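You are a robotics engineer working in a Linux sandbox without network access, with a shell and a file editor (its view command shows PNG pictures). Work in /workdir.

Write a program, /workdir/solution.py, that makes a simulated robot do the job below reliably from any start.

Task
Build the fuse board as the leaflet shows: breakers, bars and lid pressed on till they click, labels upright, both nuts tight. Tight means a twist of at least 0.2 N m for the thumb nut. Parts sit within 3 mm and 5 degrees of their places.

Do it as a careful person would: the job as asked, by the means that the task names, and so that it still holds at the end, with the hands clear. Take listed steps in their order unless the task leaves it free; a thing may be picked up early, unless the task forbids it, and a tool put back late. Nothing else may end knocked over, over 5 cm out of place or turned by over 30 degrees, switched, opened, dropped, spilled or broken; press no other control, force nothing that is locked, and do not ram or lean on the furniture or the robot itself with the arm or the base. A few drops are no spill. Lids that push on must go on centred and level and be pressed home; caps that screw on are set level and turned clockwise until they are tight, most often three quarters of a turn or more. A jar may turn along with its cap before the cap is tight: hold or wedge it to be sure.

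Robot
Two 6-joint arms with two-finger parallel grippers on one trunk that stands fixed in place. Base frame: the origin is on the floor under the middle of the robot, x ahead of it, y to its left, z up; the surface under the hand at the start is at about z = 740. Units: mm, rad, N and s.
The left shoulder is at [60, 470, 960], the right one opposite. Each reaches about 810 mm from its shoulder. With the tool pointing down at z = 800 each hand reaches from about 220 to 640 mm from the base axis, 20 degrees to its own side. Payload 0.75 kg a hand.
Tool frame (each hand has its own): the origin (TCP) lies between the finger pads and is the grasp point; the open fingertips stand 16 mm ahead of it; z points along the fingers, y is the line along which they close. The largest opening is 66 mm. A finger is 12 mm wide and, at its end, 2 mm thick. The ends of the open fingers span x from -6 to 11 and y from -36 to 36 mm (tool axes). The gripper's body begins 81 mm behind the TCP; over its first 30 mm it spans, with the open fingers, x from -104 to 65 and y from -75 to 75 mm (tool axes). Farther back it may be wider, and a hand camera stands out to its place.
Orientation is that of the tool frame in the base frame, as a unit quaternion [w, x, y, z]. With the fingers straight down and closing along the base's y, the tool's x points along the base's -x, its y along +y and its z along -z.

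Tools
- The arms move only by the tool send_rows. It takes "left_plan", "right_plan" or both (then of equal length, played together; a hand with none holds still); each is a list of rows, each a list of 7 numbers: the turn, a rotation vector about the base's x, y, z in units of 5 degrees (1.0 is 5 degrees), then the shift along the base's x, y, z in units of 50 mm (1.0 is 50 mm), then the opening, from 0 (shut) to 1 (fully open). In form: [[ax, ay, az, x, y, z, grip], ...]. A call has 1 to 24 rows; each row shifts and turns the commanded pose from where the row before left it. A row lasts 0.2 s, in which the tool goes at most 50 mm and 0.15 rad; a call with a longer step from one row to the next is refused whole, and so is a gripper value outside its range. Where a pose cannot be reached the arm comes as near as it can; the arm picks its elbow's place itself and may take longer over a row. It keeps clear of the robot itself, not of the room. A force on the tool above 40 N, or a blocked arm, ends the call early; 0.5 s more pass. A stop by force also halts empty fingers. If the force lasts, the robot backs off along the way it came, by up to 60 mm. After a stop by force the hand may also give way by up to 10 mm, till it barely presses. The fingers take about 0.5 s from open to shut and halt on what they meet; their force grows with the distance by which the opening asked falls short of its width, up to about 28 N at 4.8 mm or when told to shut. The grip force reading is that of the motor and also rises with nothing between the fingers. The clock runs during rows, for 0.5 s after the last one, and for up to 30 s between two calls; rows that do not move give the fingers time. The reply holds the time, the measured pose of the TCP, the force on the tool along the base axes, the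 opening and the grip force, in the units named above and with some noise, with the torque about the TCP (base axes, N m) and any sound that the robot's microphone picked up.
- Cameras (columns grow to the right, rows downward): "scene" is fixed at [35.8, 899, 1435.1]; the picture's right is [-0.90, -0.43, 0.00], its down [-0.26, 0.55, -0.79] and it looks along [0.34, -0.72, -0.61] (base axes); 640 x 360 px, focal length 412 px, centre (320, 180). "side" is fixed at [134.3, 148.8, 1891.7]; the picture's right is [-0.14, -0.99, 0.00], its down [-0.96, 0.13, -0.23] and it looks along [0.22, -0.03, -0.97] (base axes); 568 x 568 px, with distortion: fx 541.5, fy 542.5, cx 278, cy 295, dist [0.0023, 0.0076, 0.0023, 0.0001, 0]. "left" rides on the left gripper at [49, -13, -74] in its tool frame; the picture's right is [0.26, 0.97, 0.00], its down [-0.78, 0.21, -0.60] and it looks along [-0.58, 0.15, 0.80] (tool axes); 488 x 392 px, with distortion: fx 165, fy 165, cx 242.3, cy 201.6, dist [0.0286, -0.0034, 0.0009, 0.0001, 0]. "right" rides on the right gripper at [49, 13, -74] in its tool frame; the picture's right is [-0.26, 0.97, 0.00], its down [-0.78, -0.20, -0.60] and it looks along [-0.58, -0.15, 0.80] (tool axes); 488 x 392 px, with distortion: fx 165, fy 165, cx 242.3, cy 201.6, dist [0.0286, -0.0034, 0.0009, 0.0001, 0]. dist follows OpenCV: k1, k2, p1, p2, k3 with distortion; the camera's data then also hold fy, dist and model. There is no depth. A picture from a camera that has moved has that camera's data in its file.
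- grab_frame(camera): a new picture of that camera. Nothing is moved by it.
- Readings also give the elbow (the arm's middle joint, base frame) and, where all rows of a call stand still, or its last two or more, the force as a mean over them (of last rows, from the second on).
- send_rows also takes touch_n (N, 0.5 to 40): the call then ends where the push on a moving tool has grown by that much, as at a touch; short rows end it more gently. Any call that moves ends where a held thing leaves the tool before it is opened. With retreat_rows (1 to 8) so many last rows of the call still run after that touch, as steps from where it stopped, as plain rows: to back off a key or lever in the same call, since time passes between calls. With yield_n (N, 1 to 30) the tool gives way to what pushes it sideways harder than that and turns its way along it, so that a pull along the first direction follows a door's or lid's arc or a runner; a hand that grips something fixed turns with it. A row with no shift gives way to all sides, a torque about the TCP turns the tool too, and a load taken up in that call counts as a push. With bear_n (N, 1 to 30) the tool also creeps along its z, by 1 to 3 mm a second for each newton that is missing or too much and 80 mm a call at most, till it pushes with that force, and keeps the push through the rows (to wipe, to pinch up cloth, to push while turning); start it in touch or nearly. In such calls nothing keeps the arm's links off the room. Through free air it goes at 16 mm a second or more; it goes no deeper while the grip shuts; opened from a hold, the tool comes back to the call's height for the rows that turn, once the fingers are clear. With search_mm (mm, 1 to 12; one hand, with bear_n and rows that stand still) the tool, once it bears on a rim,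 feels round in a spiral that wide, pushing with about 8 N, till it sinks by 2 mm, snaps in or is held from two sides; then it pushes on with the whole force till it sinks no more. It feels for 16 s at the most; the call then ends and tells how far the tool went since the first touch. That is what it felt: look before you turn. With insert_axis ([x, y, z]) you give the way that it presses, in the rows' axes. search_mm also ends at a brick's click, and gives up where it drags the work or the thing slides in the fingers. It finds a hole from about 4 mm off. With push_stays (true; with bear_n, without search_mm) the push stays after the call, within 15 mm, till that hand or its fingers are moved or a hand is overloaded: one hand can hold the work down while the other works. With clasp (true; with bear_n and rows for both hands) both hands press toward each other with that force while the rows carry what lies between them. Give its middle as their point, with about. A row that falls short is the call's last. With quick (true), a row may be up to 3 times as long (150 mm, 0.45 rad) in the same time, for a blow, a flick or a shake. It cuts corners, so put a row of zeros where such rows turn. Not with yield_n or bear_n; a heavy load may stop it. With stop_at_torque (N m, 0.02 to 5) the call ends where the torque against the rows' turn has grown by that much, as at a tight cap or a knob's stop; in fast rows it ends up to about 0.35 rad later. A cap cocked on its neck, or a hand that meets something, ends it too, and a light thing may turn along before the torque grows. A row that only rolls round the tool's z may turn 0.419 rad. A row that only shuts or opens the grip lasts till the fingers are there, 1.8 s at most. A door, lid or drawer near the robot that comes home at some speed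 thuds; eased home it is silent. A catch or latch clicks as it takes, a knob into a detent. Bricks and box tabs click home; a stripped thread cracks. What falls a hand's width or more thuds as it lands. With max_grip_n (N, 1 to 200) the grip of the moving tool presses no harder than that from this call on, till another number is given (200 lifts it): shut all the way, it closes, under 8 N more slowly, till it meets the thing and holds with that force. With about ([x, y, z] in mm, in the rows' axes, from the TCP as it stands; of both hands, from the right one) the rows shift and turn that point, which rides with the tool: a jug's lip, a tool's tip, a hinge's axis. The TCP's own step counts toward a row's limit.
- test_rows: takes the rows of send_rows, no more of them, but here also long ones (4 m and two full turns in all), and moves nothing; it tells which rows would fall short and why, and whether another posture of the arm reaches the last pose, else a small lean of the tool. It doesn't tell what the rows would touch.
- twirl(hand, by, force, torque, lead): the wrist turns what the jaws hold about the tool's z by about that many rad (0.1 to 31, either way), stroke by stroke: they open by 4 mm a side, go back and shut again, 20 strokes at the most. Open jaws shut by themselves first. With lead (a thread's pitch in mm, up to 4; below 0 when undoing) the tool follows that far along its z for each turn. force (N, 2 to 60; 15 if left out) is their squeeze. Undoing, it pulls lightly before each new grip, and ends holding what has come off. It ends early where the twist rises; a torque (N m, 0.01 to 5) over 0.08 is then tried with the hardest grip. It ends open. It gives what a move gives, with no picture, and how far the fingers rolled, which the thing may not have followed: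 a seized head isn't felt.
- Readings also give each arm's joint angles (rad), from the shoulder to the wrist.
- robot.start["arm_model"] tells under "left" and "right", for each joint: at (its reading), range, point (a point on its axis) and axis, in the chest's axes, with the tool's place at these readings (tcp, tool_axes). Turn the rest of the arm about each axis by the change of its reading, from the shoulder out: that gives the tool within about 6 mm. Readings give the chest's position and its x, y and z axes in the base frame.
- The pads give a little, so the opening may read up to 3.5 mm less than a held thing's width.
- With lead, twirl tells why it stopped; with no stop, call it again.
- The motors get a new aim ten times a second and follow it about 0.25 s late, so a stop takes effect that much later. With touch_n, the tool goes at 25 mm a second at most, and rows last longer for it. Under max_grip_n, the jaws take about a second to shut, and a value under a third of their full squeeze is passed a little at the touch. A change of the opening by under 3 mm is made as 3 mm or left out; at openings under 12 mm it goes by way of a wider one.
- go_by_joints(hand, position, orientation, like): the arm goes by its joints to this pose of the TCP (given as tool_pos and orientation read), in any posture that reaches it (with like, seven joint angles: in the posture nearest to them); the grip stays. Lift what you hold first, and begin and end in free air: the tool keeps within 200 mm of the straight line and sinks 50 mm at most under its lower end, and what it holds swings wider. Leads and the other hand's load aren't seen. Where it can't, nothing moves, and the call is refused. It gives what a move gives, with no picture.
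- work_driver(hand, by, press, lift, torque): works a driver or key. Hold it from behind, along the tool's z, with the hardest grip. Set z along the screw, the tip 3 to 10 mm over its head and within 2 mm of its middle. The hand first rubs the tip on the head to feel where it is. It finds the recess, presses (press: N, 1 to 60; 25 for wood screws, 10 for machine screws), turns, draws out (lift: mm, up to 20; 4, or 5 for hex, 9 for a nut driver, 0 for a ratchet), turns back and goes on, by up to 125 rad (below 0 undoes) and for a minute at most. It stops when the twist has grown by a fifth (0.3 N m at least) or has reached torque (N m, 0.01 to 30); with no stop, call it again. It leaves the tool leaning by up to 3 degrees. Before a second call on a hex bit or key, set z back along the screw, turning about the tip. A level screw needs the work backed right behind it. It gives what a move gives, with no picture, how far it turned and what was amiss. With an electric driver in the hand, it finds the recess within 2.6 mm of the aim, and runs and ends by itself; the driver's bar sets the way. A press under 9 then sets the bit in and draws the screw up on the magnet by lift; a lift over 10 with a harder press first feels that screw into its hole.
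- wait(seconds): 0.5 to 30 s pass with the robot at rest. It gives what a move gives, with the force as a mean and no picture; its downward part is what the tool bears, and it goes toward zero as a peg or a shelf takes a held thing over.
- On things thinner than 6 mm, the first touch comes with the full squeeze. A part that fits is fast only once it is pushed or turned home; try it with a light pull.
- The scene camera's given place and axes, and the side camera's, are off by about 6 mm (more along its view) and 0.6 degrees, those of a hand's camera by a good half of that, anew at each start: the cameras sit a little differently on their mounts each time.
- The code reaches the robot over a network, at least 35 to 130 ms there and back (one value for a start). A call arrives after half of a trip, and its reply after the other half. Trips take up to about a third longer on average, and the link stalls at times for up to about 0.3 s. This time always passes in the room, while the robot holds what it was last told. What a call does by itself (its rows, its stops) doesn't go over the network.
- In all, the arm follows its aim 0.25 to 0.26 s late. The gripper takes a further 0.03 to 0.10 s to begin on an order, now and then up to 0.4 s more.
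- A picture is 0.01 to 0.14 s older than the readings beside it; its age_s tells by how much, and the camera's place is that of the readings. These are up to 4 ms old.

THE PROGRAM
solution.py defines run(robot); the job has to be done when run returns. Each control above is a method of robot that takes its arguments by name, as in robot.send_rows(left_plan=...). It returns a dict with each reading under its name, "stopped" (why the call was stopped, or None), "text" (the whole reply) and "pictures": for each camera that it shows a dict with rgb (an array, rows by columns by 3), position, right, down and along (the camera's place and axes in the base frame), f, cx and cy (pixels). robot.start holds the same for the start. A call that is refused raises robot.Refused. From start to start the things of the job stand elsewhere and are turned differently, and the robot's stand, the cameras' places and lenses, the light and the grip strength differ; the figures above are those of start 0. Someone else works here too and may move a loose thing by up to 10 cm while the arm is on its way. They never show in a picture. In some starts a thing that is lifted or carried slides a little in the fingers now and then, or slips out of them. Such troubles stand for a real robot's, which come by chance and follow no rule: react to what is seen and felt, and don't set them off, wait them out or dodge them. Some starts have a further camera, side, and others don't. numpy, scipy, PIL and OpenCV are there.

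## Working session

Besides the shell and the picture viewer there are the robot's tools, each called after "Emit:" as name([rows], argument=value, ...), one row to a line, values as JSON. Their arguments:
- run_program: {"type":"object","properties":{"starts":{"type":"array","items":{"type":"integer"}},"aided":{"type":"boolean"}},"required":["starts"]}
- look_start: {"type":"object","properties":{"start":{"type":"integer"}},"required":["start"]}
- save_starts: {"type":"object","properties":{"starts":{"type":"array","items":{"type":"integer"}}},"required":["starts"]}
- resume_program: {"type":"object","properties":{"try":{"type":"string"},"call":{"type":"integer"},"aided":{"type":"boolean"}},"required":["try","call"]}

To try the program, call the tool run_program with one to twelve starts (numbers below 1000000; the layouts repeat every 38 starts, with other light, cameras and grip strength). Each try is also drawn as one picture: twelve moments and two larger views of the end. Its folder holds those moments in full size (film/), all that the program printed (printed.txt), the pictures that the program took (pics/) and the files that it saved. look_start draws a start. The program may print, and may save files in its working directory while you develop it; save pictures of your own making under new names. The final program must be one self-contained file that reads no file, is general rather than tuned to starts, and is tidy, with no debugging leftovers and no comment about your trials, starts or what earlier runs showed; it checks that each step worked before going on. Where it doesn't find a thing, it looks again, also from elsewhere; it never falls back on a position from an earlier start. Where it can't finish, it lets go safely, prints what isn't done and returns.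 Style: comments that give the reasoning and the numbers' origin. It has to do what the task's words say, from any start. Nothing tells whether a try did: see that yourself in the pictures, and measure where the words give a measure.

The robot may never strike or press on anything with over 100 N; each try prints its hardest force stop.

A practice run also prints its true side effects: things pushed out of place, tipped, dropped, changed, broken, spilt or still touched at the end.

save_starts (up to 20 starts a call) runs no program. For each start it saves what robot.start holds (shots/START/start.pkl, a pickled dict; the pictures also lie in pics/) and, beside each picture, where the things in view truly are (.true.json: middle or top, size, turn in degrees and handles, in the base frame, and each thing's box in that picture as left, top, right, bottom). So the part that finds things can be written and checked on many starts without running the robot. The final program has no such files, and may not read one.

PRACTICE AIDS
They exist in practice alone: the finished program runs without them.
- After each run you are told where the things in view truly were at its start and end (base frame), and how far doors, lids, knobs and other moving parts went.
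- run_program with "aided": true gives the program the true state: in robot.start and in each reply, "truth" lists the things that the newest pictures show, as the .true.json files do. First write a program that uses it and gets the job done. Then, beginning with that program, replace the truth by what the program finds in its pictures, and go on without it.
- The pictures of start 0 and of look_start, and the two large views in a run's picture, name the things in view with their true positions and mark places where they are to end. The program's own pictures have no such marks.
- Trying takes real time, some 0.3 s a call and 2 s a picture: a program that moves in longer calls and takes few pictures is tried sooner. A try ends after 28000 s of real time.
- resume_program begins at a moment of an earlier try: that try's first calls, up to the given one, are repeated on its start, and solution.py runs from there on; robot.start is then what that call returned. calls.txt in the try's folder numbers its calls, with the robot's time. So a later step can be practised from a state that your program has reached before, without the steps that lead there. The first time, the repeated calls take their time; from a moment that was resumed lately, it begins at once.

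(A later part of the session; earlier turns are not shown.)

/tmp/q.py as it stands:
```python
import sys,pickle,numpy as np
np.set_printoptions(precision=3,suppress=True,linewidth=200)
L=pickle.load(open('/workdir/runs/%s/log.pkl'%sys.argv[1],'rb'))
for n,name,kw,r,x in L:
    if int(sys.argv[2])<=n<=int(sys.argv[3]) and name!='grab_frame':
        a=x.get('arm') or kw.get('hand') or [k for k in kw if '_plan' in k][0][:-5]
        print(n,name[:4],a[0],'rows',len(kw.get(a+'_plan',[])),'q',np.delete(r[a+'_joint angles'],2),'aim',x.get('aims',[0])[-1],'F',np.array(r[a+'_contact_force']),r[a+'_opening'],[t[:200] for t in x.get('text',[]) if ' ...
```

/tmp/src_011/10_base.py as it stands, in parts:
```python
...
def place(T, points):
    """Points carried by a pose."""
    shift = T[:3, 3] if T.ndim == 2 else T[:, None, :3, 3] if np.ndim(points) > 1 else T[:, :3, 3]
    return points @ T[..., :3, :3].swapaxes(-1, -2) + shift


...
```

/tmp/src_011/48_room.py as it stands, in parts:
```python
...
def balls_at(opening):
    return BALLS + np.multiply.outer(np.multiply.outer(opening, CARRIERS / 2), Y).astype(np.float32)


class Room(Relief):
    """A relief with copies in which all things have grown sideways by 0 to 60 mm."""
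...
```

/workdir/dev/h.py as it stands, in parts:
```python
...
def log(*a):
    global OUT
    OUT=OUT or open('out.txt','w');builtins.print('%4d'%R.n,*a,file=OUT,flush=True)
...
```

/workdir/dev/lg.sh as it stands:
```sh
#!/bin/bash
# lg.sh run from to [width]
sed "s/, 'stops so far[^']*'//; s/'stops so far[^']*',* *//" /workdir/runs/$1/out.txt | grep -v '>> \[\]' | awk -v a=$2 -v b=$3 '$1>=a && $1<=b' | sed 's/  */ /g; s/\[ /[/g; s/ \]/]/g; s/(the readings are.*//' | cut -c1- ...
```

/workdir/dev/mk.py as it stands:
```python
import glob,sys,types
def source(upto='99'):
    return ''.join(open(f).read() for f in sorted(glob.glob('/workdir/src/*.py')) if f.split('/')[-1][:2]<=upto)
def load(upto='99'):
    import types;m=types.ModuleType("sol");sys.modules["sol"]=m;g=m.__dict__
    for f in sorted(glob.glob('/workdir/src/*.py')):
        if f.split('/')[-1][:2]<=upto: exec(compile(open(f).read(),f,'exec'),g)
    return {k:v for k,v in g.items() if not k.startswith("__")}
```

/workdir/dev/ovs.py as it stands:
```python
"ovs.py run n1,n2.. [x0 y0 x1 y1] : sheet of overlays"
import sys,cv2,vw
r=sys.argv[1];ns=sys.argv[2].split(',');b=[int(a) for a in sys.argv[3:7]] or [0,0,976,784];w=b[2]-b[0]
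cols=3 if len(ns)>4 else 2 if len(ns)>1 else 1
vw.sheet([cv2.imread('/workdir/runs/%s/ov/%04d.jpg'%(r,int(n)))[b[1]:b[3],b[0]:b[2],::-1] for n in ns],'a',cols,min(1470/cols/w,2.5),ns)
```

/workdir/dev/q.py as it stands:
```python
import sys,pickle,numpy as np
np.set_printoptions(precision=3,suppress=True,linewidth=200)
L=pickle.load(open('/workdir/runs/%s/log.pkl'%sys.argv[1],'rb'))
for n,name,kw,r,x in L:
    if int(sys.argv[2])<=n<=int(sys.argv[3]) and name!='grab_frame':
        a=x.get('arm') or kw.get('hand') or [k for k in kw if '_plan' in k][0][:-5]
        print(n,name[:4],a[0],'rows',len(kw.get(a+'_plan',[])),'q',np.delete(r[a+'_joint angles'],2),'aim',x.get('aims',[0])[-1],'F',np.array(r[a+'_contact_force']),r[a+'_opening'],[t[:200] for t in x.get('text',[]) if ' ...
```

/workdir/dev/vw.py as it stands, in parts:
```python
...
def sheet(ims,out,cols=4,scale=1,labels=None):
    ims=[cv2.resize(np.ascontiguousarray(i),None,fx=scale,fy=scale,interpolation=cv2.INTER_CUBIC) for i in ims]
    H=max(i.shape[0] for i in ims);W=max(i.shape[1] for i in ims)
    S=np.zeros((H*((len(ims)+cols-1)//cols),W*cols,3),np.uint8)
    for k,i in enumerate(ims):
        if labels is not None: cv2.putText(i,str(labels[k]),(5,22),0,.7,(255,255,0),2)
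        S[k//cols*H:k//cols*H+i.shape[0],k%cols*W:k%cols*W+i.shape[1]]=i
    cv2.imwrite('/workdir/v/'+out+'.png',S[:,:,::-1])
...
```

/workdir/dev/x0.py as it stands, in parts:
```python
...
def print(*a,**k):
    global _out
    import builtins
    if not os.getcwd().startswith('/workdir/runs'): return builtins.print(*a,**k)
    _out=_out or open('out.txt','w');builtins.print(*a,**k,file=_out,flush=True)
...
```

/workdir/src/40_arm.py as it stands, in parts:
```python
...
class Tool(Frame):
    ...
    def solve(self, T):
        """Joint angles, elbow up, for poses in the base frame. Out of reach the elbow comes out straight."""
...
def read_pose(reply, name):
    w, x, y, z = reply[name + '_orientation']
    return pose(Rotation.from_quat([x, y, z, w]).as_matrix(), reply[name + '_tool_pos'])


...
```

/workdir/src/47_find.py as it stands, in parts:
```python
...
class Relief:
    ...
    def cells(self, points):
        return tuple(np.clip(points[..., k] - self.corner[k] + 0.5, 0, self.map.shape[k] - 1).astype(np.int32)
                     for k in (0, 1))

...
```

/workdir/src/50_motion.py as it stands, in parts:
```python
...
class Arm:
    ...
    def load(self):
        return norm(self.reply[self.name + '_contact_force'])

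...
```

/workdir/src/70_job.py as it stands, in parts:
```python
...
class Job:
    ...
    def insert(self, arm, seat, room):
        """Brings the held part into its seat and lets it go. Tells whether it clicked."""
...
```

View /workdir/v/a.png

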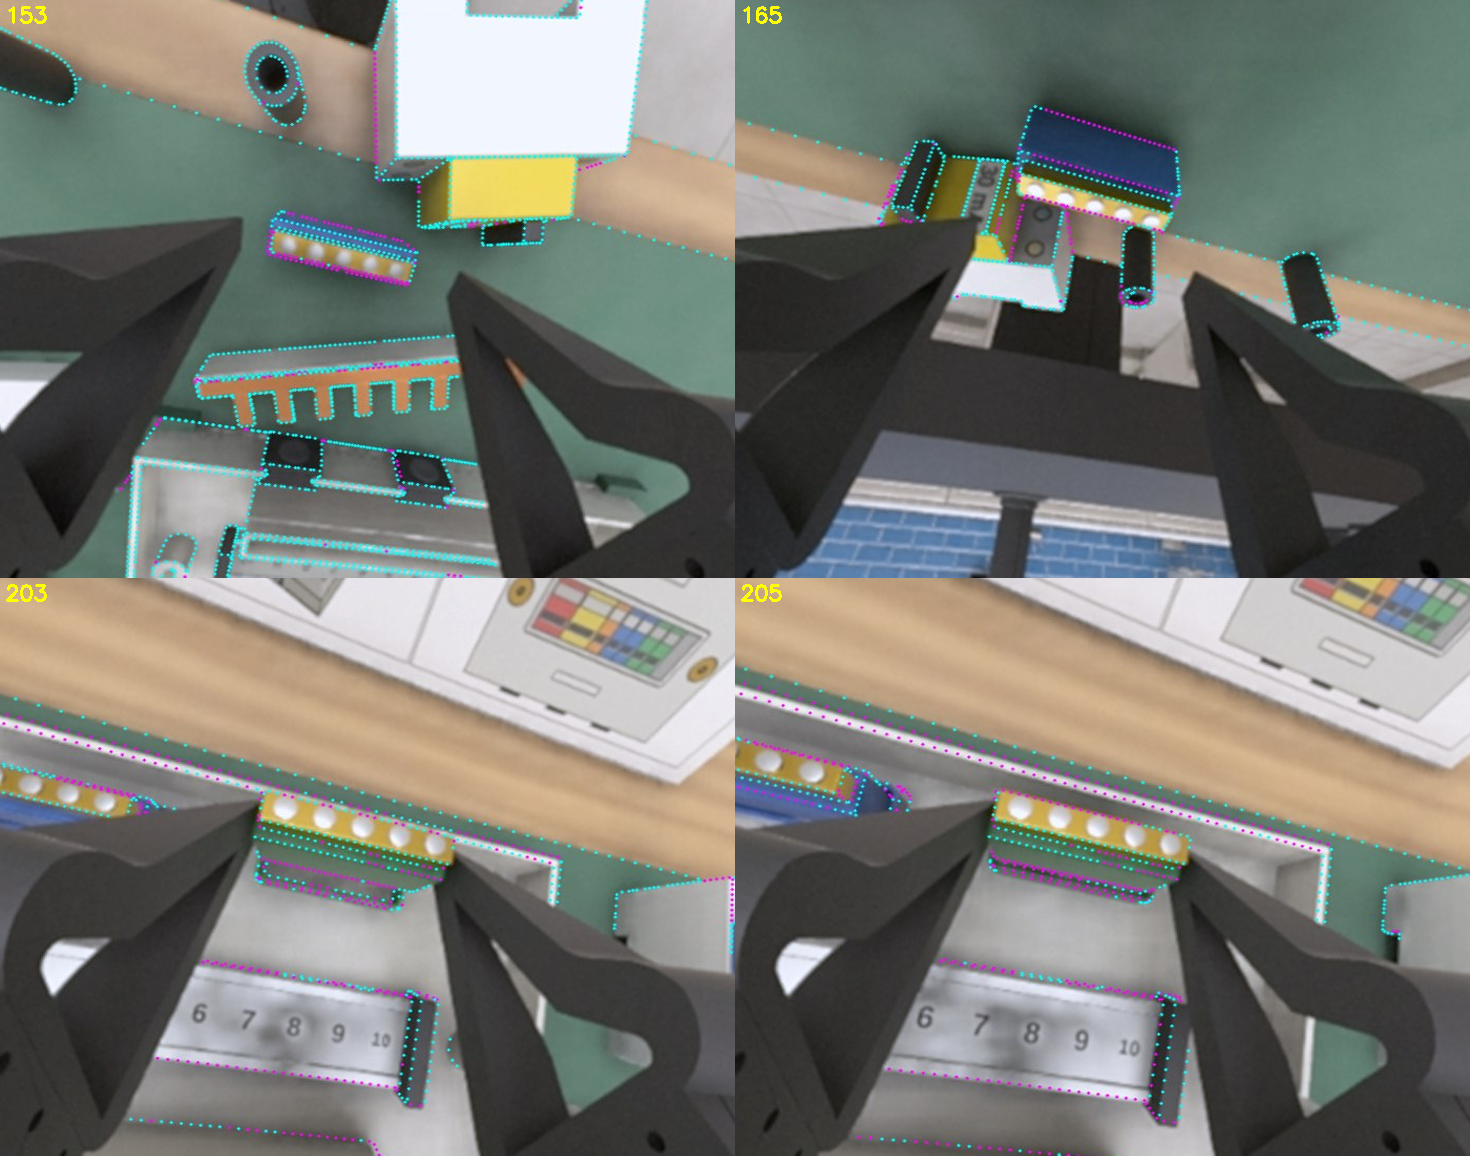

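```bash
cd /workdir; dev/lg.sh 012_start3 40 75 150 | grep -v "take .* False"; echo ...; dev/lg.sh 012_start3 75 300 150 | grep -E "==|inserted|pick|!!|WIDE|lies_in|thumb|snap" ; dev/lg.sh 012_start3 296 340 150 | grep -v "take .* False"
```

```text
 40 line err [0.7 0.2 1.9] 
 41 line err [-0.8 -0.2 -0.1] 
 42 holds 44.5 33.0
 46 look l fixed 0.63 hand [0.6 -0.8 -0.7] main 171/221 moved [0.7 -1.2 -1.3][0.1 -0.5 0.5] part [2.3 -5.5 80.8][0.1 -0.2 0.4]
 46 hold [0.3 0.1 0.7][0.6 0. 0.] 
 47 line err [0.6 0.7 -2.] part [2.4 -2.4 40.3][0.1 -0. 0.5]
 48 look l fixed 0.69 hand [-0.5 -1. 0.4] main 156/209 moved [-0.4 -1. 0.4][0. -0.3 0.] part [2. -3.4 40.6][0.2 -0.3 0.5]
 48 hold [-0. -0. 0.][0.3 -0.1 0.] 
 49 line err [-0.5 0.3 0.1] part [1.5 -2.5 38.4][0.4 0.1 0.1]
 50 line err [-0.5 0.6 -0.7] part [1.5 -2.8 22.7][0.2 0.1 -0.1]
 51 line err [0.3 0.8 6.5] part [0.5 0.6 5.5][-0.1 -0.3 0.2]
 52 press 12 F [10.9, -4.6, 11.9] z 74.9 part [0.6 0.8 3.9][-0.3 -0.3 0.3]
 53 >> ['heard: snap']
 53 press 20 F [15.6, -7.4, 15.5] z 71.5 part [0.6 1.3 0.5][-0.3 -0.3 0.3]
 56 line err [-0.3 -1.1 -0.] 
 56 inserted True
 56 == trip t 130 wall 200 wait 137 pics 13
 56 pick trip left cost 17 at [-62.9 -213.8 38.4] tilt 0 w 44 pad [0. 6. 58.5] lean 52 > 53 to [-0.5 36.5 6.] True
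 58 look l fixed 0.67 hand [0.6 1. -0.1] trip 301/348 moved [0.6 -0.3 0.1][-0.1 -0. -0.1] 
 59 line err [0.6 -1.3 7.] 
 60 line err [1.5 0.6 1.1] 
 61 holds 44.5 33.9
 62 >> ['stopped in row 5 (left hand): the force on the tool passed its limit at 40 N 
 62 !! trip: the left arm fell short: stopped in row 5 (left hand): the force on the tool passed its limit at 40 N 
 62 recover
 63 put
 64 line err [4.9 -6.4 12.] 
 67 look l fixed 0.64 hand [-1. -1.1 -1.1] trip 267/308 moved [-1.6 0.5 -6.7][2.3 0.6 -0.2] 
 67 hold [-4.7 0.1 2.6][0.2 -2.1 0.2] 
 68 line err [-2.7 0.7 1.7] 
 71 line err [-0.3 0.1 5.4] 
 71 pick trip left cost 9 at [-155.1 185.6 37.9] tilt 0 w 44 pad [0. 0. 58.5] lean 8 > 8 to [-0.5 36.6 5.9] True
 73 look l fixed 0.59 hand [0.8 -2.9 0.8] trip 312/351 moved [-0.3 -1.5 0.2][-0.1 -0.3 -0.3] 
 74 line err [-0.8 1.4 -0.7] 
 75 line err [-0.2 1. 0.2] 
...
 85 >> ['heard: snap']
 88 inserted True
 88 == orange t 180 wall 276 wait 209 pics 18
 88 pick orange right cost 19 at [47.2 -264.1 38.4] tilt 1 w 44 pad [0. 0. 58.5] lean 15 > 15 to [-187.9 -53.5 0.] False
 102 pick orange left cost 10 at [-186.2 -53.2 37.9] tilt 0 w 44 pad [0. -3. 58.5] lean 15 > 15 to [-0.6 9.6 5.9] True
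 120 >> ['heard: snap']
 123 inserted True
 123 == blue t 249 wall 371 wait 299 pics 23
 123 pick blue right cost 19 at [-63. -364.2 38.5] tilt 1 w 44 pad [0. 0. 58.5] lean 16 > 15 to [-197.6 -53.8 0.] False
 135 pick blue left cost 10 at [-197.1 -53. 37.9] tilt 0 w 44 pad [0. -3. 58.5] lean 15 > 15 to [-0.6 -8.2 5.9] True
 154 >> ['heard: snap']
 157 inserted True
 157 == blue t 321 wall 470 wait 392 pics 28
 157 pick blue right cost 20 at [47.2 -204.1 38.3] tilt 0 w 44 pad [0. 0. 58.5] lean 22 > 22 to [-186.4 -192.3 0.] False
 170 pick blue left cost 12 at [-186.3 -192. 37.9] tilt 0 w 44 pad [0. 0. 58.5] lean 23 > 22 to [-0.7 -26.3 5.9] True
 189 >> ['heard: snap']
 192 inserted True
 192 == green t 391 wall 565 wait 482 pics 33
 192 pick green right cost 15 at [-62.9 -319.1 38.5] tilt 0 w 44 pad [0. -3. 58.5] lean 52 > 53 to [-0.8 -44.3 5.9] True
 207 >> ['heard: snap']
 210 inserted True
 210 == green t 423 wall 611 wait 527 pics 36
 210 pick green right cost 13 at [-62.8 -274. 38.3] tilt 0 w 44 pad [0. -3. 58.5] lean 45 > 45 to [-0.8 -62.3 5.9] True
 216 !! green: the right arm fell short: stopped in row 5 (right hand): the held thing left the tool; the commanded pose is now the measured one
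 226 pick green right cost 17 at [-65.1 -280.7 38.1] tilt 0 w 44 pad [0. -3. 58.5] lean 68 > 68 to [-0.8 -62.2 5.9] True
 243 >> ['heard: snap']
 246 inserted True
 246 == blank t 484 wall 695 wait 604 pics 43
 246 pick blank right cost 16 at [-188.4 -393.2 8.6] tilt 90 w 44 pad [0. -3. 58.5] lean 22 > 68 to [-0.8 -80.2 5.9] True
 294 inserted False
 298 lies_in True [-0.6 1.7 1.8][-3. -1.6 -1.3]
 298 thumb
 298 look r fixed 0.65 hand [2.4 -0.8 -0.3] blank 100/135 moved [0.2 -0.1 0.3][-0.4 -0.3 -0.2] 
 298 lies_in True [-0.6 1.7 1.8][-3. -1.6 -1.3]
 298 thumb
 300 look r fixed 0.74 hand [2.4 -0.1 0.5] blank 24/42 moved [-0.1 -0.2 0.1][-0.1 -0. -0.2] 
 301 line err [-0.2 1. 2.8] 
 302 >> ['heard: snap']
 302 press 12 F [12.2, 13.0, 14.9] z 86.6 
 304 line err [-0.5 -1. -1.9] 
 304 == comb t 584 wall 880 wait 783 pics 54
 304 pick comb left cost 19 at [-139.8 11. 12.] tilt 1 w 10 pad [0. 75.5 24.] lean 8 > 8 to [-51.2 0.9 31.9] True
 308 look l fixed 0.72 hand [0.9 -0.1 0.2] comb 323/460 moved [0.2 -0.4 0.][-0. 0. -0.4] 
 309 line err [0.8 1. 1.9] 
 310 line err [1. -0.3 -0.2] 
 311 holds 8.8 32.7
 313 look l fixed 0.70 hand [0.4 -0.1 0.2] comb 58/122 moved [0.7 0. -0.][-0.2 -0.3 0.3] part [-1. 3.1 36.][0.8 0.2 0.4]
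 313 hold [-0. -0.2 0.4][-0.2 -0.2 -0.3] 
 314 line err [1.9 0.5 0.7] part [2.4 0.5 18.2][-0.1 -0.5 0.2]
 315 look l fixed 0.67 hand [0.4 -0.6 0.2] comb 58/121 moved [0.5 -0.7 -0.2][-0.1 -0.3 0.1] part [2.9 -0.2 18.1][-0.2 -0.8 0.3]
 315 hold [-0.2 -0. 0.5][-0.2 -0.1 -0.2] 
 316 line err [-0.4 2.3 -0.5] part [-0.3 2.5 12.2][0.4 0. 0.1]
 317 line err [0.6 -0.6 -0.2] part [0.7 -0.5 11.][0.1 0.2 0.1]
 318 line err [0.8 -1. 2.2] part [1.3 -1. 1.5][-0.2 0.1 0.5]
 319 look l fixed 0.65 hand [0.4 -0.5 0.] comb 40/117 moved [0.1 -0.8 1.2][-0.9 -0.2 -0.3] part [1.4 -1.8 2.6][-1.1 -0.2 0.2]
 319 hold [-0.2 0.1 0.1][-0.1 -0.8 0.3] 
 322 line err [1. -0.8 -1.1] 
 322 inserted False
 323 look l fixed 0.71 hand [0.8 -0.2 0.7] comb 102/219 moved [-0.4 -0.4 -3.2][-0.3 1.2 -0.9] 
 323 take comb True [-43.5 -1.8 39.9] 106/202 gain 1448/914 [-0.6 -0.7 -1.][-0.6 0.9 -0.5]
 323 lies_in True [-0.5 -2.7 -1.][-1.6 2. -1.2]
 324 !! The fuse board is built.
 324 == thumb comb
 324 thumb
 326 look l fixed 0.67 hand [0.2 -2.4 -0.1] comb 62/226 moved [0.8 -0.1 0.8][-0.3 0.1 -0.5] 
 327 line err [-0.7 -1.2 2.6] 
 328 press 12 F [3.4, -3.4, 14.6] z 70.4 
 329 press 20 F [8.8, -4.4, 20.7] z 70.3 
 330 >> ['heard: snap']
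 330 press 27 F [11.7, -9.7, 24.4] z 69.8 
 332 line err [1.1 -1.2 -1.5] 
 332 !! comb clicked True
 334 look l fixed 0.59 hand [-0.4 -0.5 0.1] comb 233/390 moved [-0.1 0.5 -0.5][-0. -1. 0.1] 
 335 !! end t 640 wall 954 wait 851 pics 61
```

```bash
cd /workdir; ./py dev/q.py 012_start3 57 64; dev/lg.sh 012_start3 210 298 130 | grep -v "take .* False" | grep -v " hold \["
```

```text
57 send l rows 10 q [0.799 1.086 0.737 0.846 0.824 1.915] aim [0.797 1.069 0.74  0.856 0.817 1.905] F [-14.7  14.4   3.2] 65.9 []
59 send l rows 3 q [0.798 1.098 0.73  0.862 0.82  1.892] aim [0.793 1.089 0.73  0.87  0.815 1.881] F [-2.2  2.6  4.1] 60.1 []
60 send l rows 6 q [0.794 1.161 0.728 0.906 0.787 1.829] aim [0.791 1.152 0.717 0.909 0.786 1.826] F [-8.7  9.1  4.6] 60.1 []
61 send l rows 2 q [0.792 1.166 0.717 0.902 0.792 1.829] aim [0.791 1.152 0.717 0.909 0.786 1.826] F [-7.6  8.1  4.2] 44.5 []
62 send l rows 13 q [0.789 1.143 0.707 0.806 0.897 1.965] aim [0.343 0.68  1.345 1.024 1.064 1.381] F [-11.9  12.4   0.2] 44.5 []
63 send l rows 2 q [0.789 1.143 0.705 0.806 0.895 1.965] aim [0.789 1.141 0.711 0.804 0.894 1.967] F [-11.4  12.3   0.2] 44.5 []
64 send l rows 7 q [0.792 1.059 0.522 0.688 1.066 2.18 ] aim [0.79  0.97  0.614 0.702 1.038 2.148] F [-0.2  0.8 -8.4] 44.5 []
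 210 line err [-0.7 -0.2 -2.5] 
 210 inserted True
 210 == green t 423 wall 611 wait 527 pics 36
 210 pick green right cost 13 at [-62.8 -274. 38.3] tilt 0 w 44 pad [0. -3. 58.5] lean 45 > 45 to [-0.8 -62.3 5.9] True
 212 look r fixed 0.71 hand [2.5 -0.6 1.7] green 219/243 moved [-0. -0.2 0.][-0. 0. -0.3] 
 213 line err [-0. -0.5 -0.1] 
 214 line err [-0.9 -0.7 -1.1] 
 215 holds 44.1 32.8
 216 >> ['stopped in row 5 (right hand): the held thing left the tool; the commanded pose is now the measured one']
 216 !! green: the right arm fell short: stopped in row 5 (right hand): the held thing left the tool; the commanded pose is now th
 216 recover
 217 seek
 218 line err [2. 2. 1.4] 
 221 look r fixed 0.70 hand [-0.6 1.1 -0.8] 
 223 look r fixed 0.74 hand [1.5 -1.8 -0.] 
 226 look r fixed 0.70 hand [1.6 0.7 0.9] 
 226 take green True [-65.1 -280.7 38.1] 484/544 gain 5803/2822 [4. 0.2 0.3][0. -0. 0.]
 226 pick green right cost 17 at [-65.1 -280.7 38.1] tilt 0 w 44 pad [0. -3. 58.5] lean 68 > 68 to [-0.8 -62.2 5.9] True
 228 look r fixed 0.72 hand [0.1 -0.2 1.4] green 228/259 moved [-0.3 0. -0.][0.1 -0.1 -0.3] 
 229 line err [0.3 -0.1 0.6] 
 230 line err [-1.3 0.7 2.4] 
 231 line err [0.8 1.5 2.1] 
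 232 holds 44.1 32.7
 234 look r fixed 0.77 hand [-0.2 0.4 -0.4] green 150/177 moved [0. 0.7 -1.][-0. -0.5 0.] part [2. -3.5 81.7][-0.2 -0.9 0.5]
 235 line err [0. 0.4 1.3] part [2.1 -2.5 43.6][0.1 -0.1 -0.1]
 236 look r fixed 0.75 hand [0.7 -0.2 0.6] green 142/189 moved [0.8 -0.4 0.8][-0.2 -0.2 -0.2] part [2.9 -3. 44.4][-0. -0.3 -0.3]
 237 line err [-1. -0.5 -3.5] part [0.9 -3.7 34.7][-0.4 -0.3 -0.1]
 238 line err [-1.1 -0.9 -2.8] part [0.5 -3.7 33.4][-0.6 0.1 -0.1]
 239 line err [0. 1.1 0.4] part [2.1 -1.5 23.7][-0.6 0. -0.1]
 240 line err [0.3 0.8 6.3] part [0.3 0.9 5.4][0.3 -0. -0.]
 241 press 12 F [9.1, 5.2, 9.2] z 70.5 part [0.7 0.8 3.1][0.6 -0. -0.5]
 242 press 20 F [2.8, 1.2, 15.8] z 66.9 part [0.4 0.5 -0.5][0.1 -0.6 -0.4]
 243 >> ['heard: snap']
 243 press 27 F [3.2, 0.8, 25.2] z 66.7 part [0.5 0.8 -0.7][0.1 -0.5 -0.5]
 246 line err [-0.6 -0.4 -2.3] 
 246 inserted True
 246 == blank t 484 wall 695 wait 604 pics 43
 246 pick blank right cost 16 at [-188.4 -393.2 8.6] tilt 90 w 44 pad [0. -3. 58.5] lean 22 > 68 to [-0.8 -80.2 5.9] True
 248 look r fixed 0.62 hand [2.6 0.2 1.2] blank 160/194 moved [0.1 0.7 -0.][-0. -0.1 -0.3] 
 249 line err [0.2 0.9 1.] 
 250 line err [-0.4 -2. 1.5] 
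 251 line err [-1.1 -0.8 0.4] 
 252 holds 43.9 33.1
 255 look r fixed 0.73 hand [-0.8 0.9 -1.1] blank 77/104 moved [-0.7 0.3 -1.8][-0.4 -0. 1.] part [2.4 -3.4 83.4][-0.6 -0.4 1.]
 256 line err [0. 0.8 1.] part [2. -2.2 43.3][-0.1 -0.1 0.2]
 257 look r fixed 0.72 hand [0.7 0.1 0.5] blank 73/116 moved [0.8 -0. 0.4][-0.2 0.2 0.2] part [2.8 -2.3 43.7][-0.2 0.1 0.4]
 258 line err [-0.3 0.4 0.9] part [1.9 -2.2 39.3][0.2 -0.2 0.3]
 259 line err [0.9 -0.1 2.7] part [3. -3.3 26.][0.1 -0.6 0.1]
 260 line err [1.1 1.2 9.5] part [1.4 1.6 8.7][0.6 -0.7 -0.1]
 261 line err [0.2 1.7 8.] part [0.3 2. 7.1][0.6 -0.3 0.3]
 262 line err [2.2 0.8 9.8] part [2.6 1.2 9.][0.7 -0.6 -0.3]
 263 line err [2.7 1. 9.7] part [3.1 1.4 8.9][0.8 -0.8 -0.2]
 264 press 12 F [9.3, 5.6, 9.3] z 75.1 part [3.2 1.4 8.8][0.3 -0.6 -0.6]
 265 press 20 F [8.8, 5.7, 15.4] z 75.0 part [3.4 1.4 8.8][0.3 -0.4 -0.9]
 266 press 27 F [13.2, 8.6, 20.3] z 74.9 part [3.6 1.2 8.6][0.1 -0.2 -1.5]
 267 press 33 F [6.5, 4.3, 27.0] z 74.9 part [3.7 1.4 8.6][0.1 -0.1 -1.6]
 268 press 39 F [3.3, 3.1, 31.6] z 74.5 part [4.1 1.8 8.2][-0.1 -0.4 -1.8]
 269 look r fixed 0.72 hand [-0.2 0.2 1.3] blank 76/118 moved [-0.5 -0.4 1.3][-1.4 0.7 0.] part [3.5 1.3 9.5][-1.5 0.3 -1.7]
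 270 line err [-1.4 -0.1 -3.8] part [0.3 -3.1 40.4][-0.1 0. 0.2]
 271 look r fixed 0.75 hand [1.2 0.3 0.2] blank 74/117 moved [1.1 -0. 0.3][-0.5 0.4 0.3] part [1.4 -3.1 40.7][-0.7 0.4 0.4]
 272 line err [0. 0.1 1.4] part [1.8 -2.7 39.7][0.3 -0.1 0.1]
 273 line err [1.4 -0.5 2.1] part [3.3 -3.4 25.5][0.5 -0.5 -0.3]
 274 line err [1.1 1.3 9.8] part [1.5 1.7 9.][0.8 -0.6 -0.4]
 275 line err [1.7 1.4 10.1] part [2. 1.9 9.3][0.9 -0.6 0.2]
 276 line err [1.6 1.7 9.8] part [2.1 2. 9.][0.7 -0.9 -0.1]
 277 line err [1.7 1.5 9.9] part [1.8 1.9 9.2][0.9 -0.3 -0.2]
 278 look r fixed 0.75 hand [0.7 -0.6 0.8] blank 73/117 moved [0.6 -1. 0.8][-0.8 0.2 0.] part [2.5 0.9 9.9][0.1 -0.1 -0.1]
 279 line err [0. 1.2 0.3] part [0.4 -1.3 44.6][0.3 0.1 0.1]
 280 look r fixed 0.75 hand [0.7 -0. 0.8] blank 80/103 moved [0.9 -0.3 0.9][-0.5 -0.1 -0.2] part [1.3 -1.6 45.5][-0.2 -0. -0.1]
 281 line err [-0.6 -0.8 0.8] part [0.1 -3.1 39.1][-0.1 -0.3 -0.1]
 282 line err [0.2 -0.3 0.8] part [0.6 -2.7 24.1][-0.1 -0.3 -0.1]
 283 line err [0.1 1.5 8.9] part [0.2 1.8 8.][0.5 -0.9 -0.1]
 284 line err [1.7 1.1 8.] part [2. 1.5 7.3][0.8 -0.7 0.1]
 285 line err [1.8 0.8 9.] part [2.3 1.1 8.2][0.6 -1. -0.2]
 286 line err [0.7 1. 6.5] part [0.9 1.3 5.7][0.6 -0.4 0.]
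 287 press 12 F [4.7, 0.4, 13.3] z 69.7 part [0.3 1.7 4.4][0.2 -0.3 -0.]
 288 press 20 F [6.8, 4.2, 16.9] z 68.5 part [0.1 2.4 3.1][-0.4 -0.8 -0.2]
 289 press 27 F [-2.1, -1.6, 25.4] z 67.5 part [-0. 2.3 2.][-0.7 -1.1 -0.3]
 290 press 33 F [12.7, 8.8, 30.2] z 66.2 part [0.2 2.8 0.6][-1.3 -1.9 -0.4]
 291 look r fixed 0.75 hand [-0.4 -0.3 1.1] blank 80/101 moved [-0.6 -0.5 1.][-0.7 0.2 -0.] part [-0.4 2.3 1.6][-2. -1.6 -0.4]
 294 line err [-0.6 0.3 0.1] 
 294 inserted False
 295 look r fixed 0.71 hand [1.2 0.2 0.4] blank 97/122 moved [0.6 -0.4 0.2][-0.5 0.4 -0.7] 
 298 look r fixed 0.65 hand [2.4 -0.8 -0.3] blank 100/135 moved [0.2 -0.1 0.3][-0.4 -0.3 -0.2] 
 298 lies_in True [-0.6 1.7 1.8][-3. -1.6 -1.3]
 298 thumb
```

```bash
cd /workdir; ./py dev/ovs.py 012_start3 58,263,315,323,326,334
```

```text
[ WARN:0@0.018] global loadsave.cpp:275 findDecoder imread_('/workdir/runs/012_start3/ov/0263.jpg'): can't open/read file: check file path/integrity
Traceback (most recent call last):
  File "/workdir/dev/ovs.py", line 5, in <module>
    vw.sheet([cv2.imread('/workdir/runs/%s/ov/%04d.jpg'%(r,int(n)))[b[1]:b[3],b[0]:b[2],::-1] for n in ns],'a',cols,min(1470/cols/w,2.5),ns)
              ~~~~~~~~~~~~~~~~~~~~~~~~~~~~~~~~~~~~~~~~~~~~~~~~~~~~~^^^^^^^^^^^^^^^^^^^^^^^^^^
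TypeError: 'NoneType' object is not subscriptable
```

View /workdir/v/a.png

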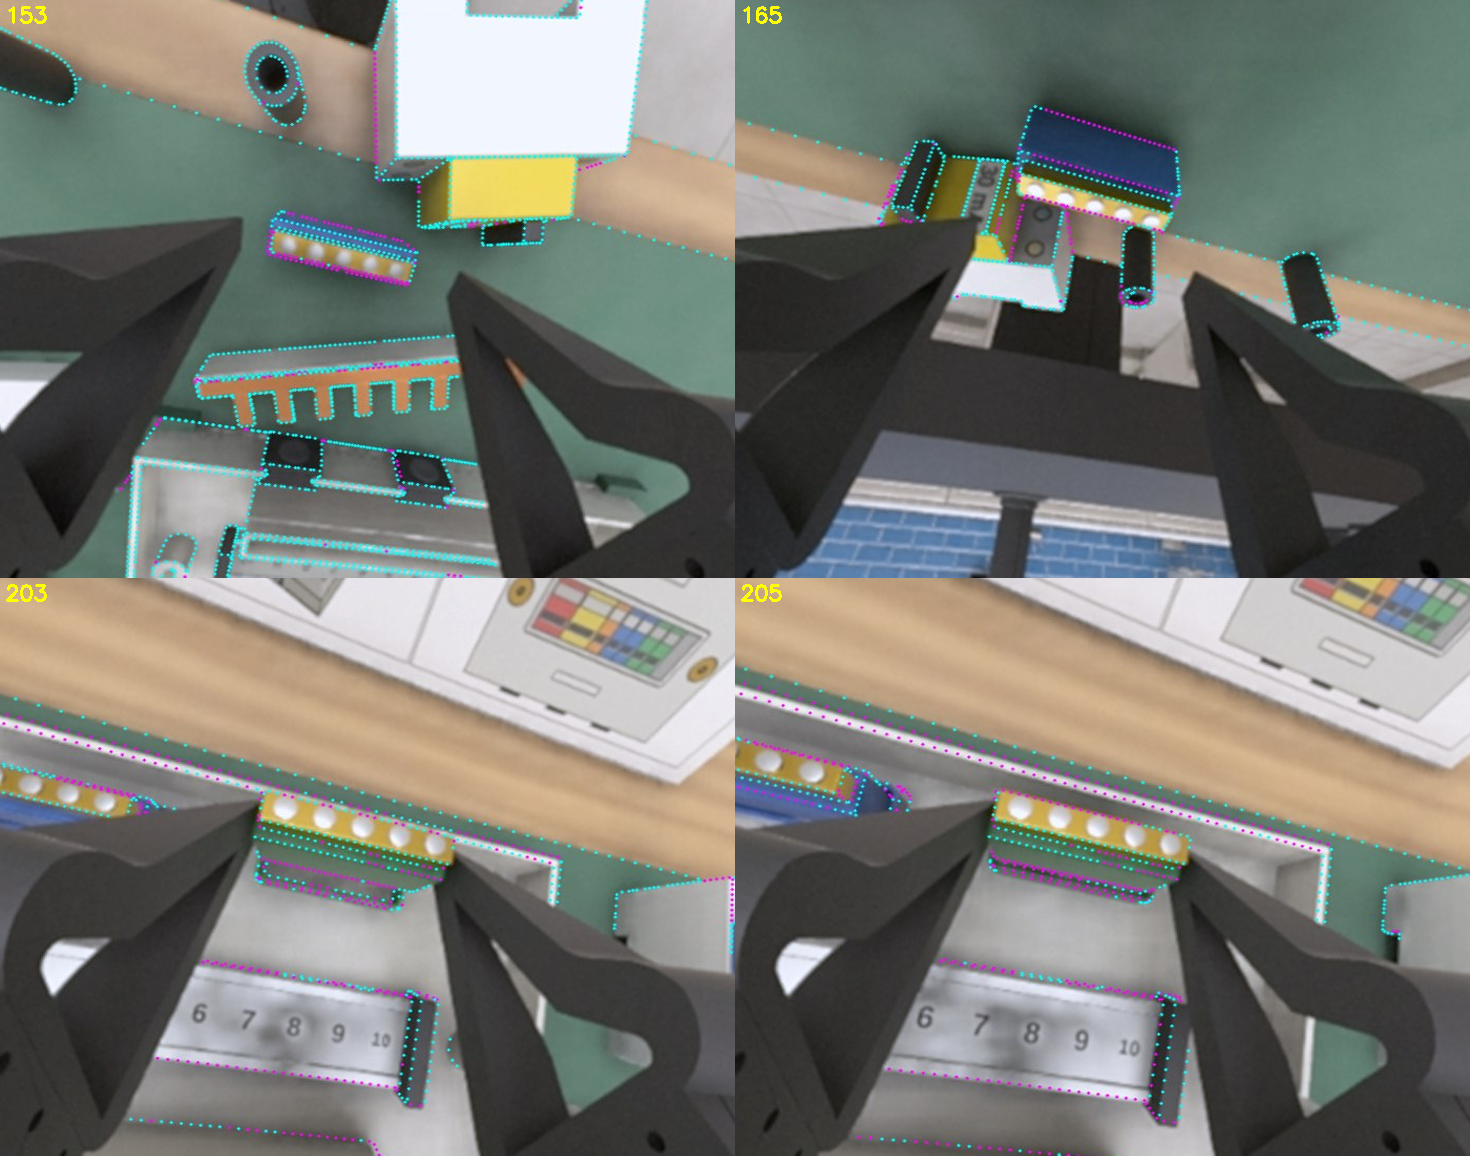

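```bash
cd /workdir; cat > dev/zoom.py <<'E'
"zoom.py run:n:cx:cy:half[:raw] ... (coordinates in raw pixels)"
import sys,cv2,pickle,vw,numpy as np
ims=[];C={}
for a in sys.argv[1:]:
    r,n,x,y,h,*raw=a.split(':');n,x,y,h=map(int,(n,x,y,h))
    if raw:
        if r not in C: C[r]={e[0]:e[4].get('pic') for e in pickle.load(open(f'/workdir/runs/{r}/log.pkl','rb'))}
        im=cv2.resize(cv2.imdecode(C[r][n]['rgb'],1),None,fx=2,fy=2,interpolation=cv2.INTER_CUBIC)
    else: im=cv2.imread('/workdir/runs/%s/ov/%04d.jpg'%(r,n))[...,::-1]
    im=np.pad(im,((600,600),(600,600),(0,0)))[600+2*y-int(1.6*h):600+2*y+int(1.6*h),600+2*x-2*h:600+2*x+2*h]
    ims.append(cv2.resize(np.ascontiguousarray(im),(480,384),interpolation=cv2.INTER_AREA if h>120 else cv2.INTER_CUBIC))
vw.sheet(ims,'a',3,1,[a.split(':')[1] for a in sys.argv[1:]])
E
./py dev/zoom.py 012_start0:184:240:200:70:r 012_start0:203:240:185:65:r 012_start0:172:240:190:65:r 012_start1:56:244:196:244 012_start3:315:244:196:244 012_start3:323:244:196:244 012_start3:326:244:196:244 012_start3:334:244:196:244 012_start1:196:244:196:160
```

```text
(no output)
```

View /workdir/v/a.png

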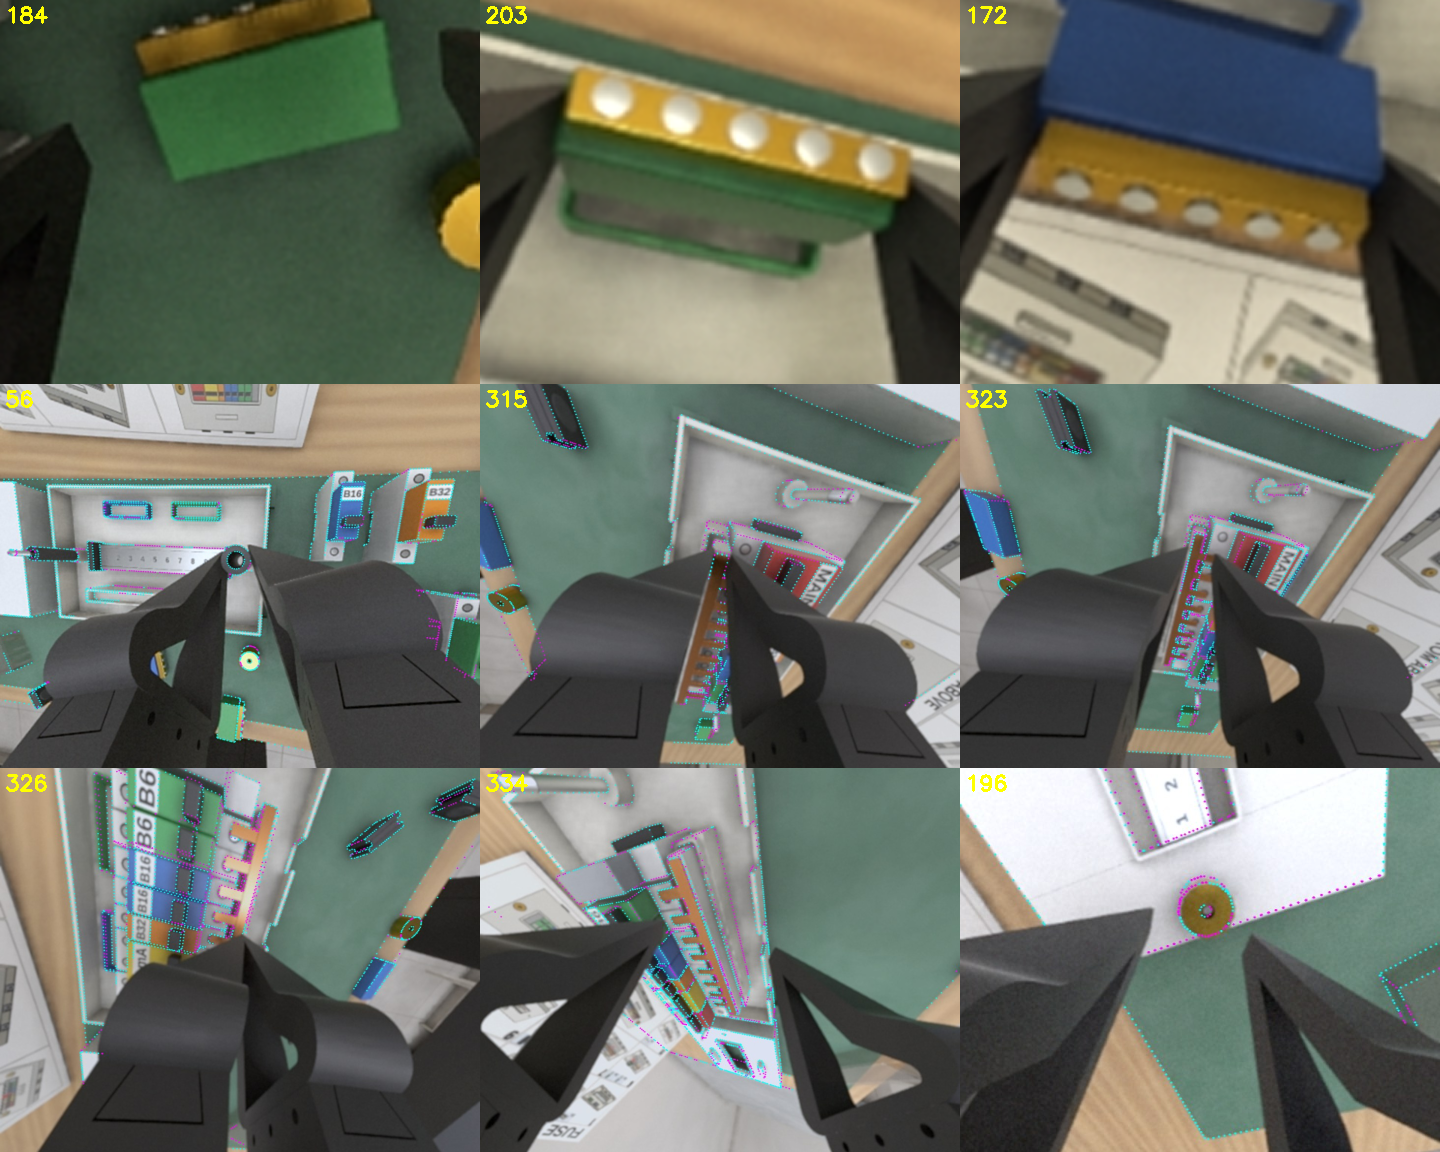

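```bash
cd /workdir; cat > /tmp/c3.py <<'E'
import sys,pickle;sys.path.insert(0,'/workdir/dev')
from h import *
def chk(run,st,calls,k,hide):
    L={e[0]:e for e in pickle.load(open(f'/workdir/runs/{run}/log.pkl','rb'))};J=pickle.load(open(f'/workdir/runs/{run}/st/{st}.pkl','rb'));S=J.scene;hd=S.hands[k]
    room=Room([t for t in S.things if t.kind!=hide])
    for n in calls:
        r=L[n][3];hd.tool.q=hd.tool.solve(read_pose(r,k));T=hd.tool.T;P=place(T,balls_at(r[k+'_opening']))
        out=[]
        for spare in(0,3):
            hr=P[:,2]-RADII+10-room.grown[(RADII+spare,*room.cells(P))];i=hr.argmin();out+=[hr[i].round(1),BALLS[i],P[i]]
        print(n,'pad',place(T,PADS),'z',T[:3,2]*10,'x',T[:3,0]*10,'F',r[k+'_contact_force'],*out)
chk('012_start19',107,[132,133,136,137,140,141],'left','earth')
chk('012_start19',23,[50,51,54,55,56],'left','neutral')
chk('012_start0',181,[204,206,207],'left','earth')
E
./py /tmp/c3.py; ./py dev/q.py 012_start19 132 141
```

```text
132 pad [ 61.7 -46.5  42.5] z [ 7.1 -1.1 -6.9] x [7.  1.1 7.1] F [5.4, -4.5, 1.5] 18.1 [-2.4 -1.5 15.5] [ 62.6 -18.5  31.1] 18.1 [-2.4 -1.5 15.5] [ 62.6 -18.5  31.1]
133 pad [ 63.  -48.5  35.3] z [ 7.3 -1.2 -6.8] x [6.9 1.  7.2] F [-12.6, 12.6, 10.4] 12.0 [-3.7 -3.  12. ] [ 61.1 -18.7  25. ] 10.8 [-2.4 -1.5 15.5] [ 64.5 -20.5  23.8]
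136 pad [ 60.2 -45.1  37. ] z [ 7.4 -1.  -6.6] x [6.7 1.  7.4] F [17.2, -16.3, -6.7] 10.3 [ -84.    0. -130.] [-101.4  -38.9   66.3] 10.3 [ -84.    0. -130.] [-101.4  -38.9   66.3]
137 pad [ 61.4 -50.3  39.9] z [ 7.6 -1.2 -6.4] x [6.5 0.8 7.5] F [-18.1, 16.6, 16.9] 9.5 [ -84.    0. -130.] [-100.6  -40.5   65.5] 9.5 [ -84.    0. -130.] [-100.6  -40.5   65.5]
140 pad [ 65.4 -52.3  66.7] z [ 8.6 -1.5 -5. ] x [5.1 1.2 8.5] F [3.2, -5.5, 8.2] 7.2 [ -84.    0. -130.] [-98.5 -41.8  63.2] 7.2 [ -84.    0. -130.] [-98.5 -41.8  63.2]
141 pad [ 65.4 -60.2  83.7] z [ 9.  -1.8 -3.9] x [4.1 1.2 9. ] F [-7.7, 1.2, 33.7] 4.2 [ -84.    0. -130.] [-96.5 -44.6  60.2] 4.2 [ -84.    0. -130.] [-96.5 -44.6  60.2]
50 pad [61.7 45.5 38.1] z [ 7.1 -0.1 -7. ] x [ 7.  -0.1  7.1] F [2.6, -4.1, 2.9] 18.2 [-2.4  0.  15.5] [62.  18.1 31.2] 18.0 [-2.4 -1.5 15.5] [63.  74.3 31. ]
51 pad [66.4 44.1 38. ] z [ 7.2 -0.2 -6.9] x [ 6.9 -0.1  7.2] F [-12.9, 7.6, 11.3] 16.3 [ -84.    0. -130.] [-94.3  47.4  72.3] 16.3 [ -84.    0. -130.] [-94.3  47.4  72.3]
54 pad [63.2 41.1 54.3] z [ 8.1 -0.5 -5.9] x [ 5.9 -0.1  8.1] F [2.5, -1.5, 14.8] 10.8 [ -84.    0. -130.] [-100.4   49.9   66.8] 10.8 [ -84.    0. -130.] [-100.4   49.9   66.8]
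55 pad [64.4 35.3 69.8] z [ 8.7 -0.8 -4.9] x [ 4.9 -0.3  8.7] F [-7.7, 1.4, 28.7] 7.8 [ -84.    0. -130.] [-99.3  48.7  63.8] 7.8 [ -84.    0. -130.] [-99.3  48.7  63.8]
56 pad [64.8 36.9 70.6] z [ 8.7 -0.8 -4.9] x [ 4.9 -0.1  8.7] F [-14.1, 5.8, 31.3] 7.9 [ -84.    0. -130.] [-98.9  49.1  63.9] 7.9 [ -84.    0. -130.] [-98.9  49.1  63.9]
204 pad [ 58.  -47.3  40.8] z [ 7.   0.  -7.2] x [7.2 0.1 7. ] F [-7.8, 9.2, 3.9] 20.7 [-2.4 -1.5 15.5] [ 58.3 -18.4  33.7] 20.7 [-2.4 -1.5 15.5] [ 58.3 -18.4  33.7]
206 pad [ 58.7 -56.3  52.3] z [ 8.1 -0.8 -5.7] x [5.8 0.1 8.2] F [-4.3, -2.3, 7.8] 6.6 [ -84.    0. -130.] [-105.   -45.5   62.6] 6.6 [ -84.    0. -130.] [-105.   -45.5   62.6]
207 pad [ 57.7 -58.7  56. ] z [ 8.3 -0.9 -5.6] x [5.6 0.  8.3] F [-10.9, 3.8, 14.8] 6.6 [ -84.    0. -130.] [-105.9  -45.8   62.6] 6.6 [ -84.    0. -130.] [-105.9  -45.8   62.6]
132 send l rows 4 q [ 0.724  1.136  0.761 -0.661  0.642 -1.862] aim [ 0.729  1.122  0.76  -0.667  0.639 -1.858] F [ 5.4 -4.5  1.5] 55.9 []
133 send l rows 7 q [ 0.726  1.148  0.771 -0.705  0.607 -1.824] aim [ 0.73   1.161  0.745 -0.694  0.614 -1.823] F [-12.6  12.6  10.4] 55.9 []
134 send l rows 4 q [ 0.726  1.134  0.777 -0.651  0.646 -1.887] aim [ 0.723  1.074  0.77  -0.651  0.648 -1.884] F [-0.5 -0.5 -6.9] 55.9 []
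136 send l rows 10 q [ 0.733  1.126  0.824 -0.785  0.599 -1.751] aim [ 0.736  1.073  0.828 -0.804  0.59  -1.731] F [ 17.2 -16.3  -6.7] 55.9 []
137 send l rows 6 q [ 0.737  1.131  0.815 -0.812  0.585 -1.749] aim [ 0.737  1.15   0.789 -0.809  0.584 -1.723] F [-18.1  16.6  16.9] 55.9 []
138 send l rows 3 q [ 0.733  1.119  0.836 -0.805  0.593 -1.733] aim [ 0.73   1.057  0.84  -0.794  0.599 -1.737] F [ 15.  -14.1  -8.9] 55.9 []
140 send l rows 24 q [ 0.75   1.07   0.963 -1.278  0.511 -1.281] aim 0 F [ 3.2 -5.5  8.2] 55.9 []
141 send l rows 17 q [ 0.766  1.056  1.012 -1.578  0.52  -1.023] aim [ 0.756  1.107  1.019 -1.579  0.526 -0.975] F [-7.7  1.2 33.7] 55.9 []
```

```bash
cd /workdir; ls runs/012_start19/film runs/012_start1/film | head -40; cat > /tmp/g.py <<'E'
import cv2,sys,numpy as np;sys.path.insert(0,'/workdir/dev');import vw,glob
a=cv2.imread(sorted(glob.glob('/workdir/runs/012_start1/film/*'))[-1])[...,::-1];print(a.shape,sorted(glob.glob('/workdir/runs/012_start1/film/*'))[-3:])
E
./py /tmp/g.py
```

```text
runs/012_start1/film:
00_0s.png
01_20s.png
02_74s.png
03_102s.png
04_123s.png
05_159s.png
06_190s.png
07_243s.png
08_299s.png
09_356s.png
10_449s.png
11_509s.png

runs/012_start19/film:
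00_0s.png
01_21s.png
02_65s.png
03_90s.png
04_107s.png
05_129s.png
06_146s.png
07_184s.png
08_216s.png
09_259s.png
10_307s.png
11_351s.png
(400, 640, 3) ['/workdir/runs/012_start1/film/09_356s.png', '/workdir/runs/012_start1/film/10_449s.png', '/workdir/runs/012_start1/film/11_509s.png']
```

```bash
cd /workdir; cat > /tmp/g.py <<'E'
import cv2,sys,numpy as np;sys.path.insert(0,'/workdir/dev');import vw,glob
def c(f,x,y,h): return cv2.resize(cv2.imread('/workdir/runs/'+f)[y-h:y+h,x-h:x+h,::-1],(480,480),interpolation=cv2.INTER_CUBIC)
g=lambda im:(255*(im/255.)**.6).astype(np.uint8)
vw.sheet([g(i) for i in(c('012_start1/film/11_509s.png',90,215,90),c('012_start1/film/07_243s.png',190,150,100),c('012_start1/film/04_123s.png',250,150,100),c('012_start19/film/10_307s.png',230,150,110),c('012_start19/film/11_351s.png',230,150,110),c('012_start19/film/05_129s.png',230,150,110))],'a',3,1,list('abcdef'))
E
./py /tmp/g.py
```

```text
(no output)
```

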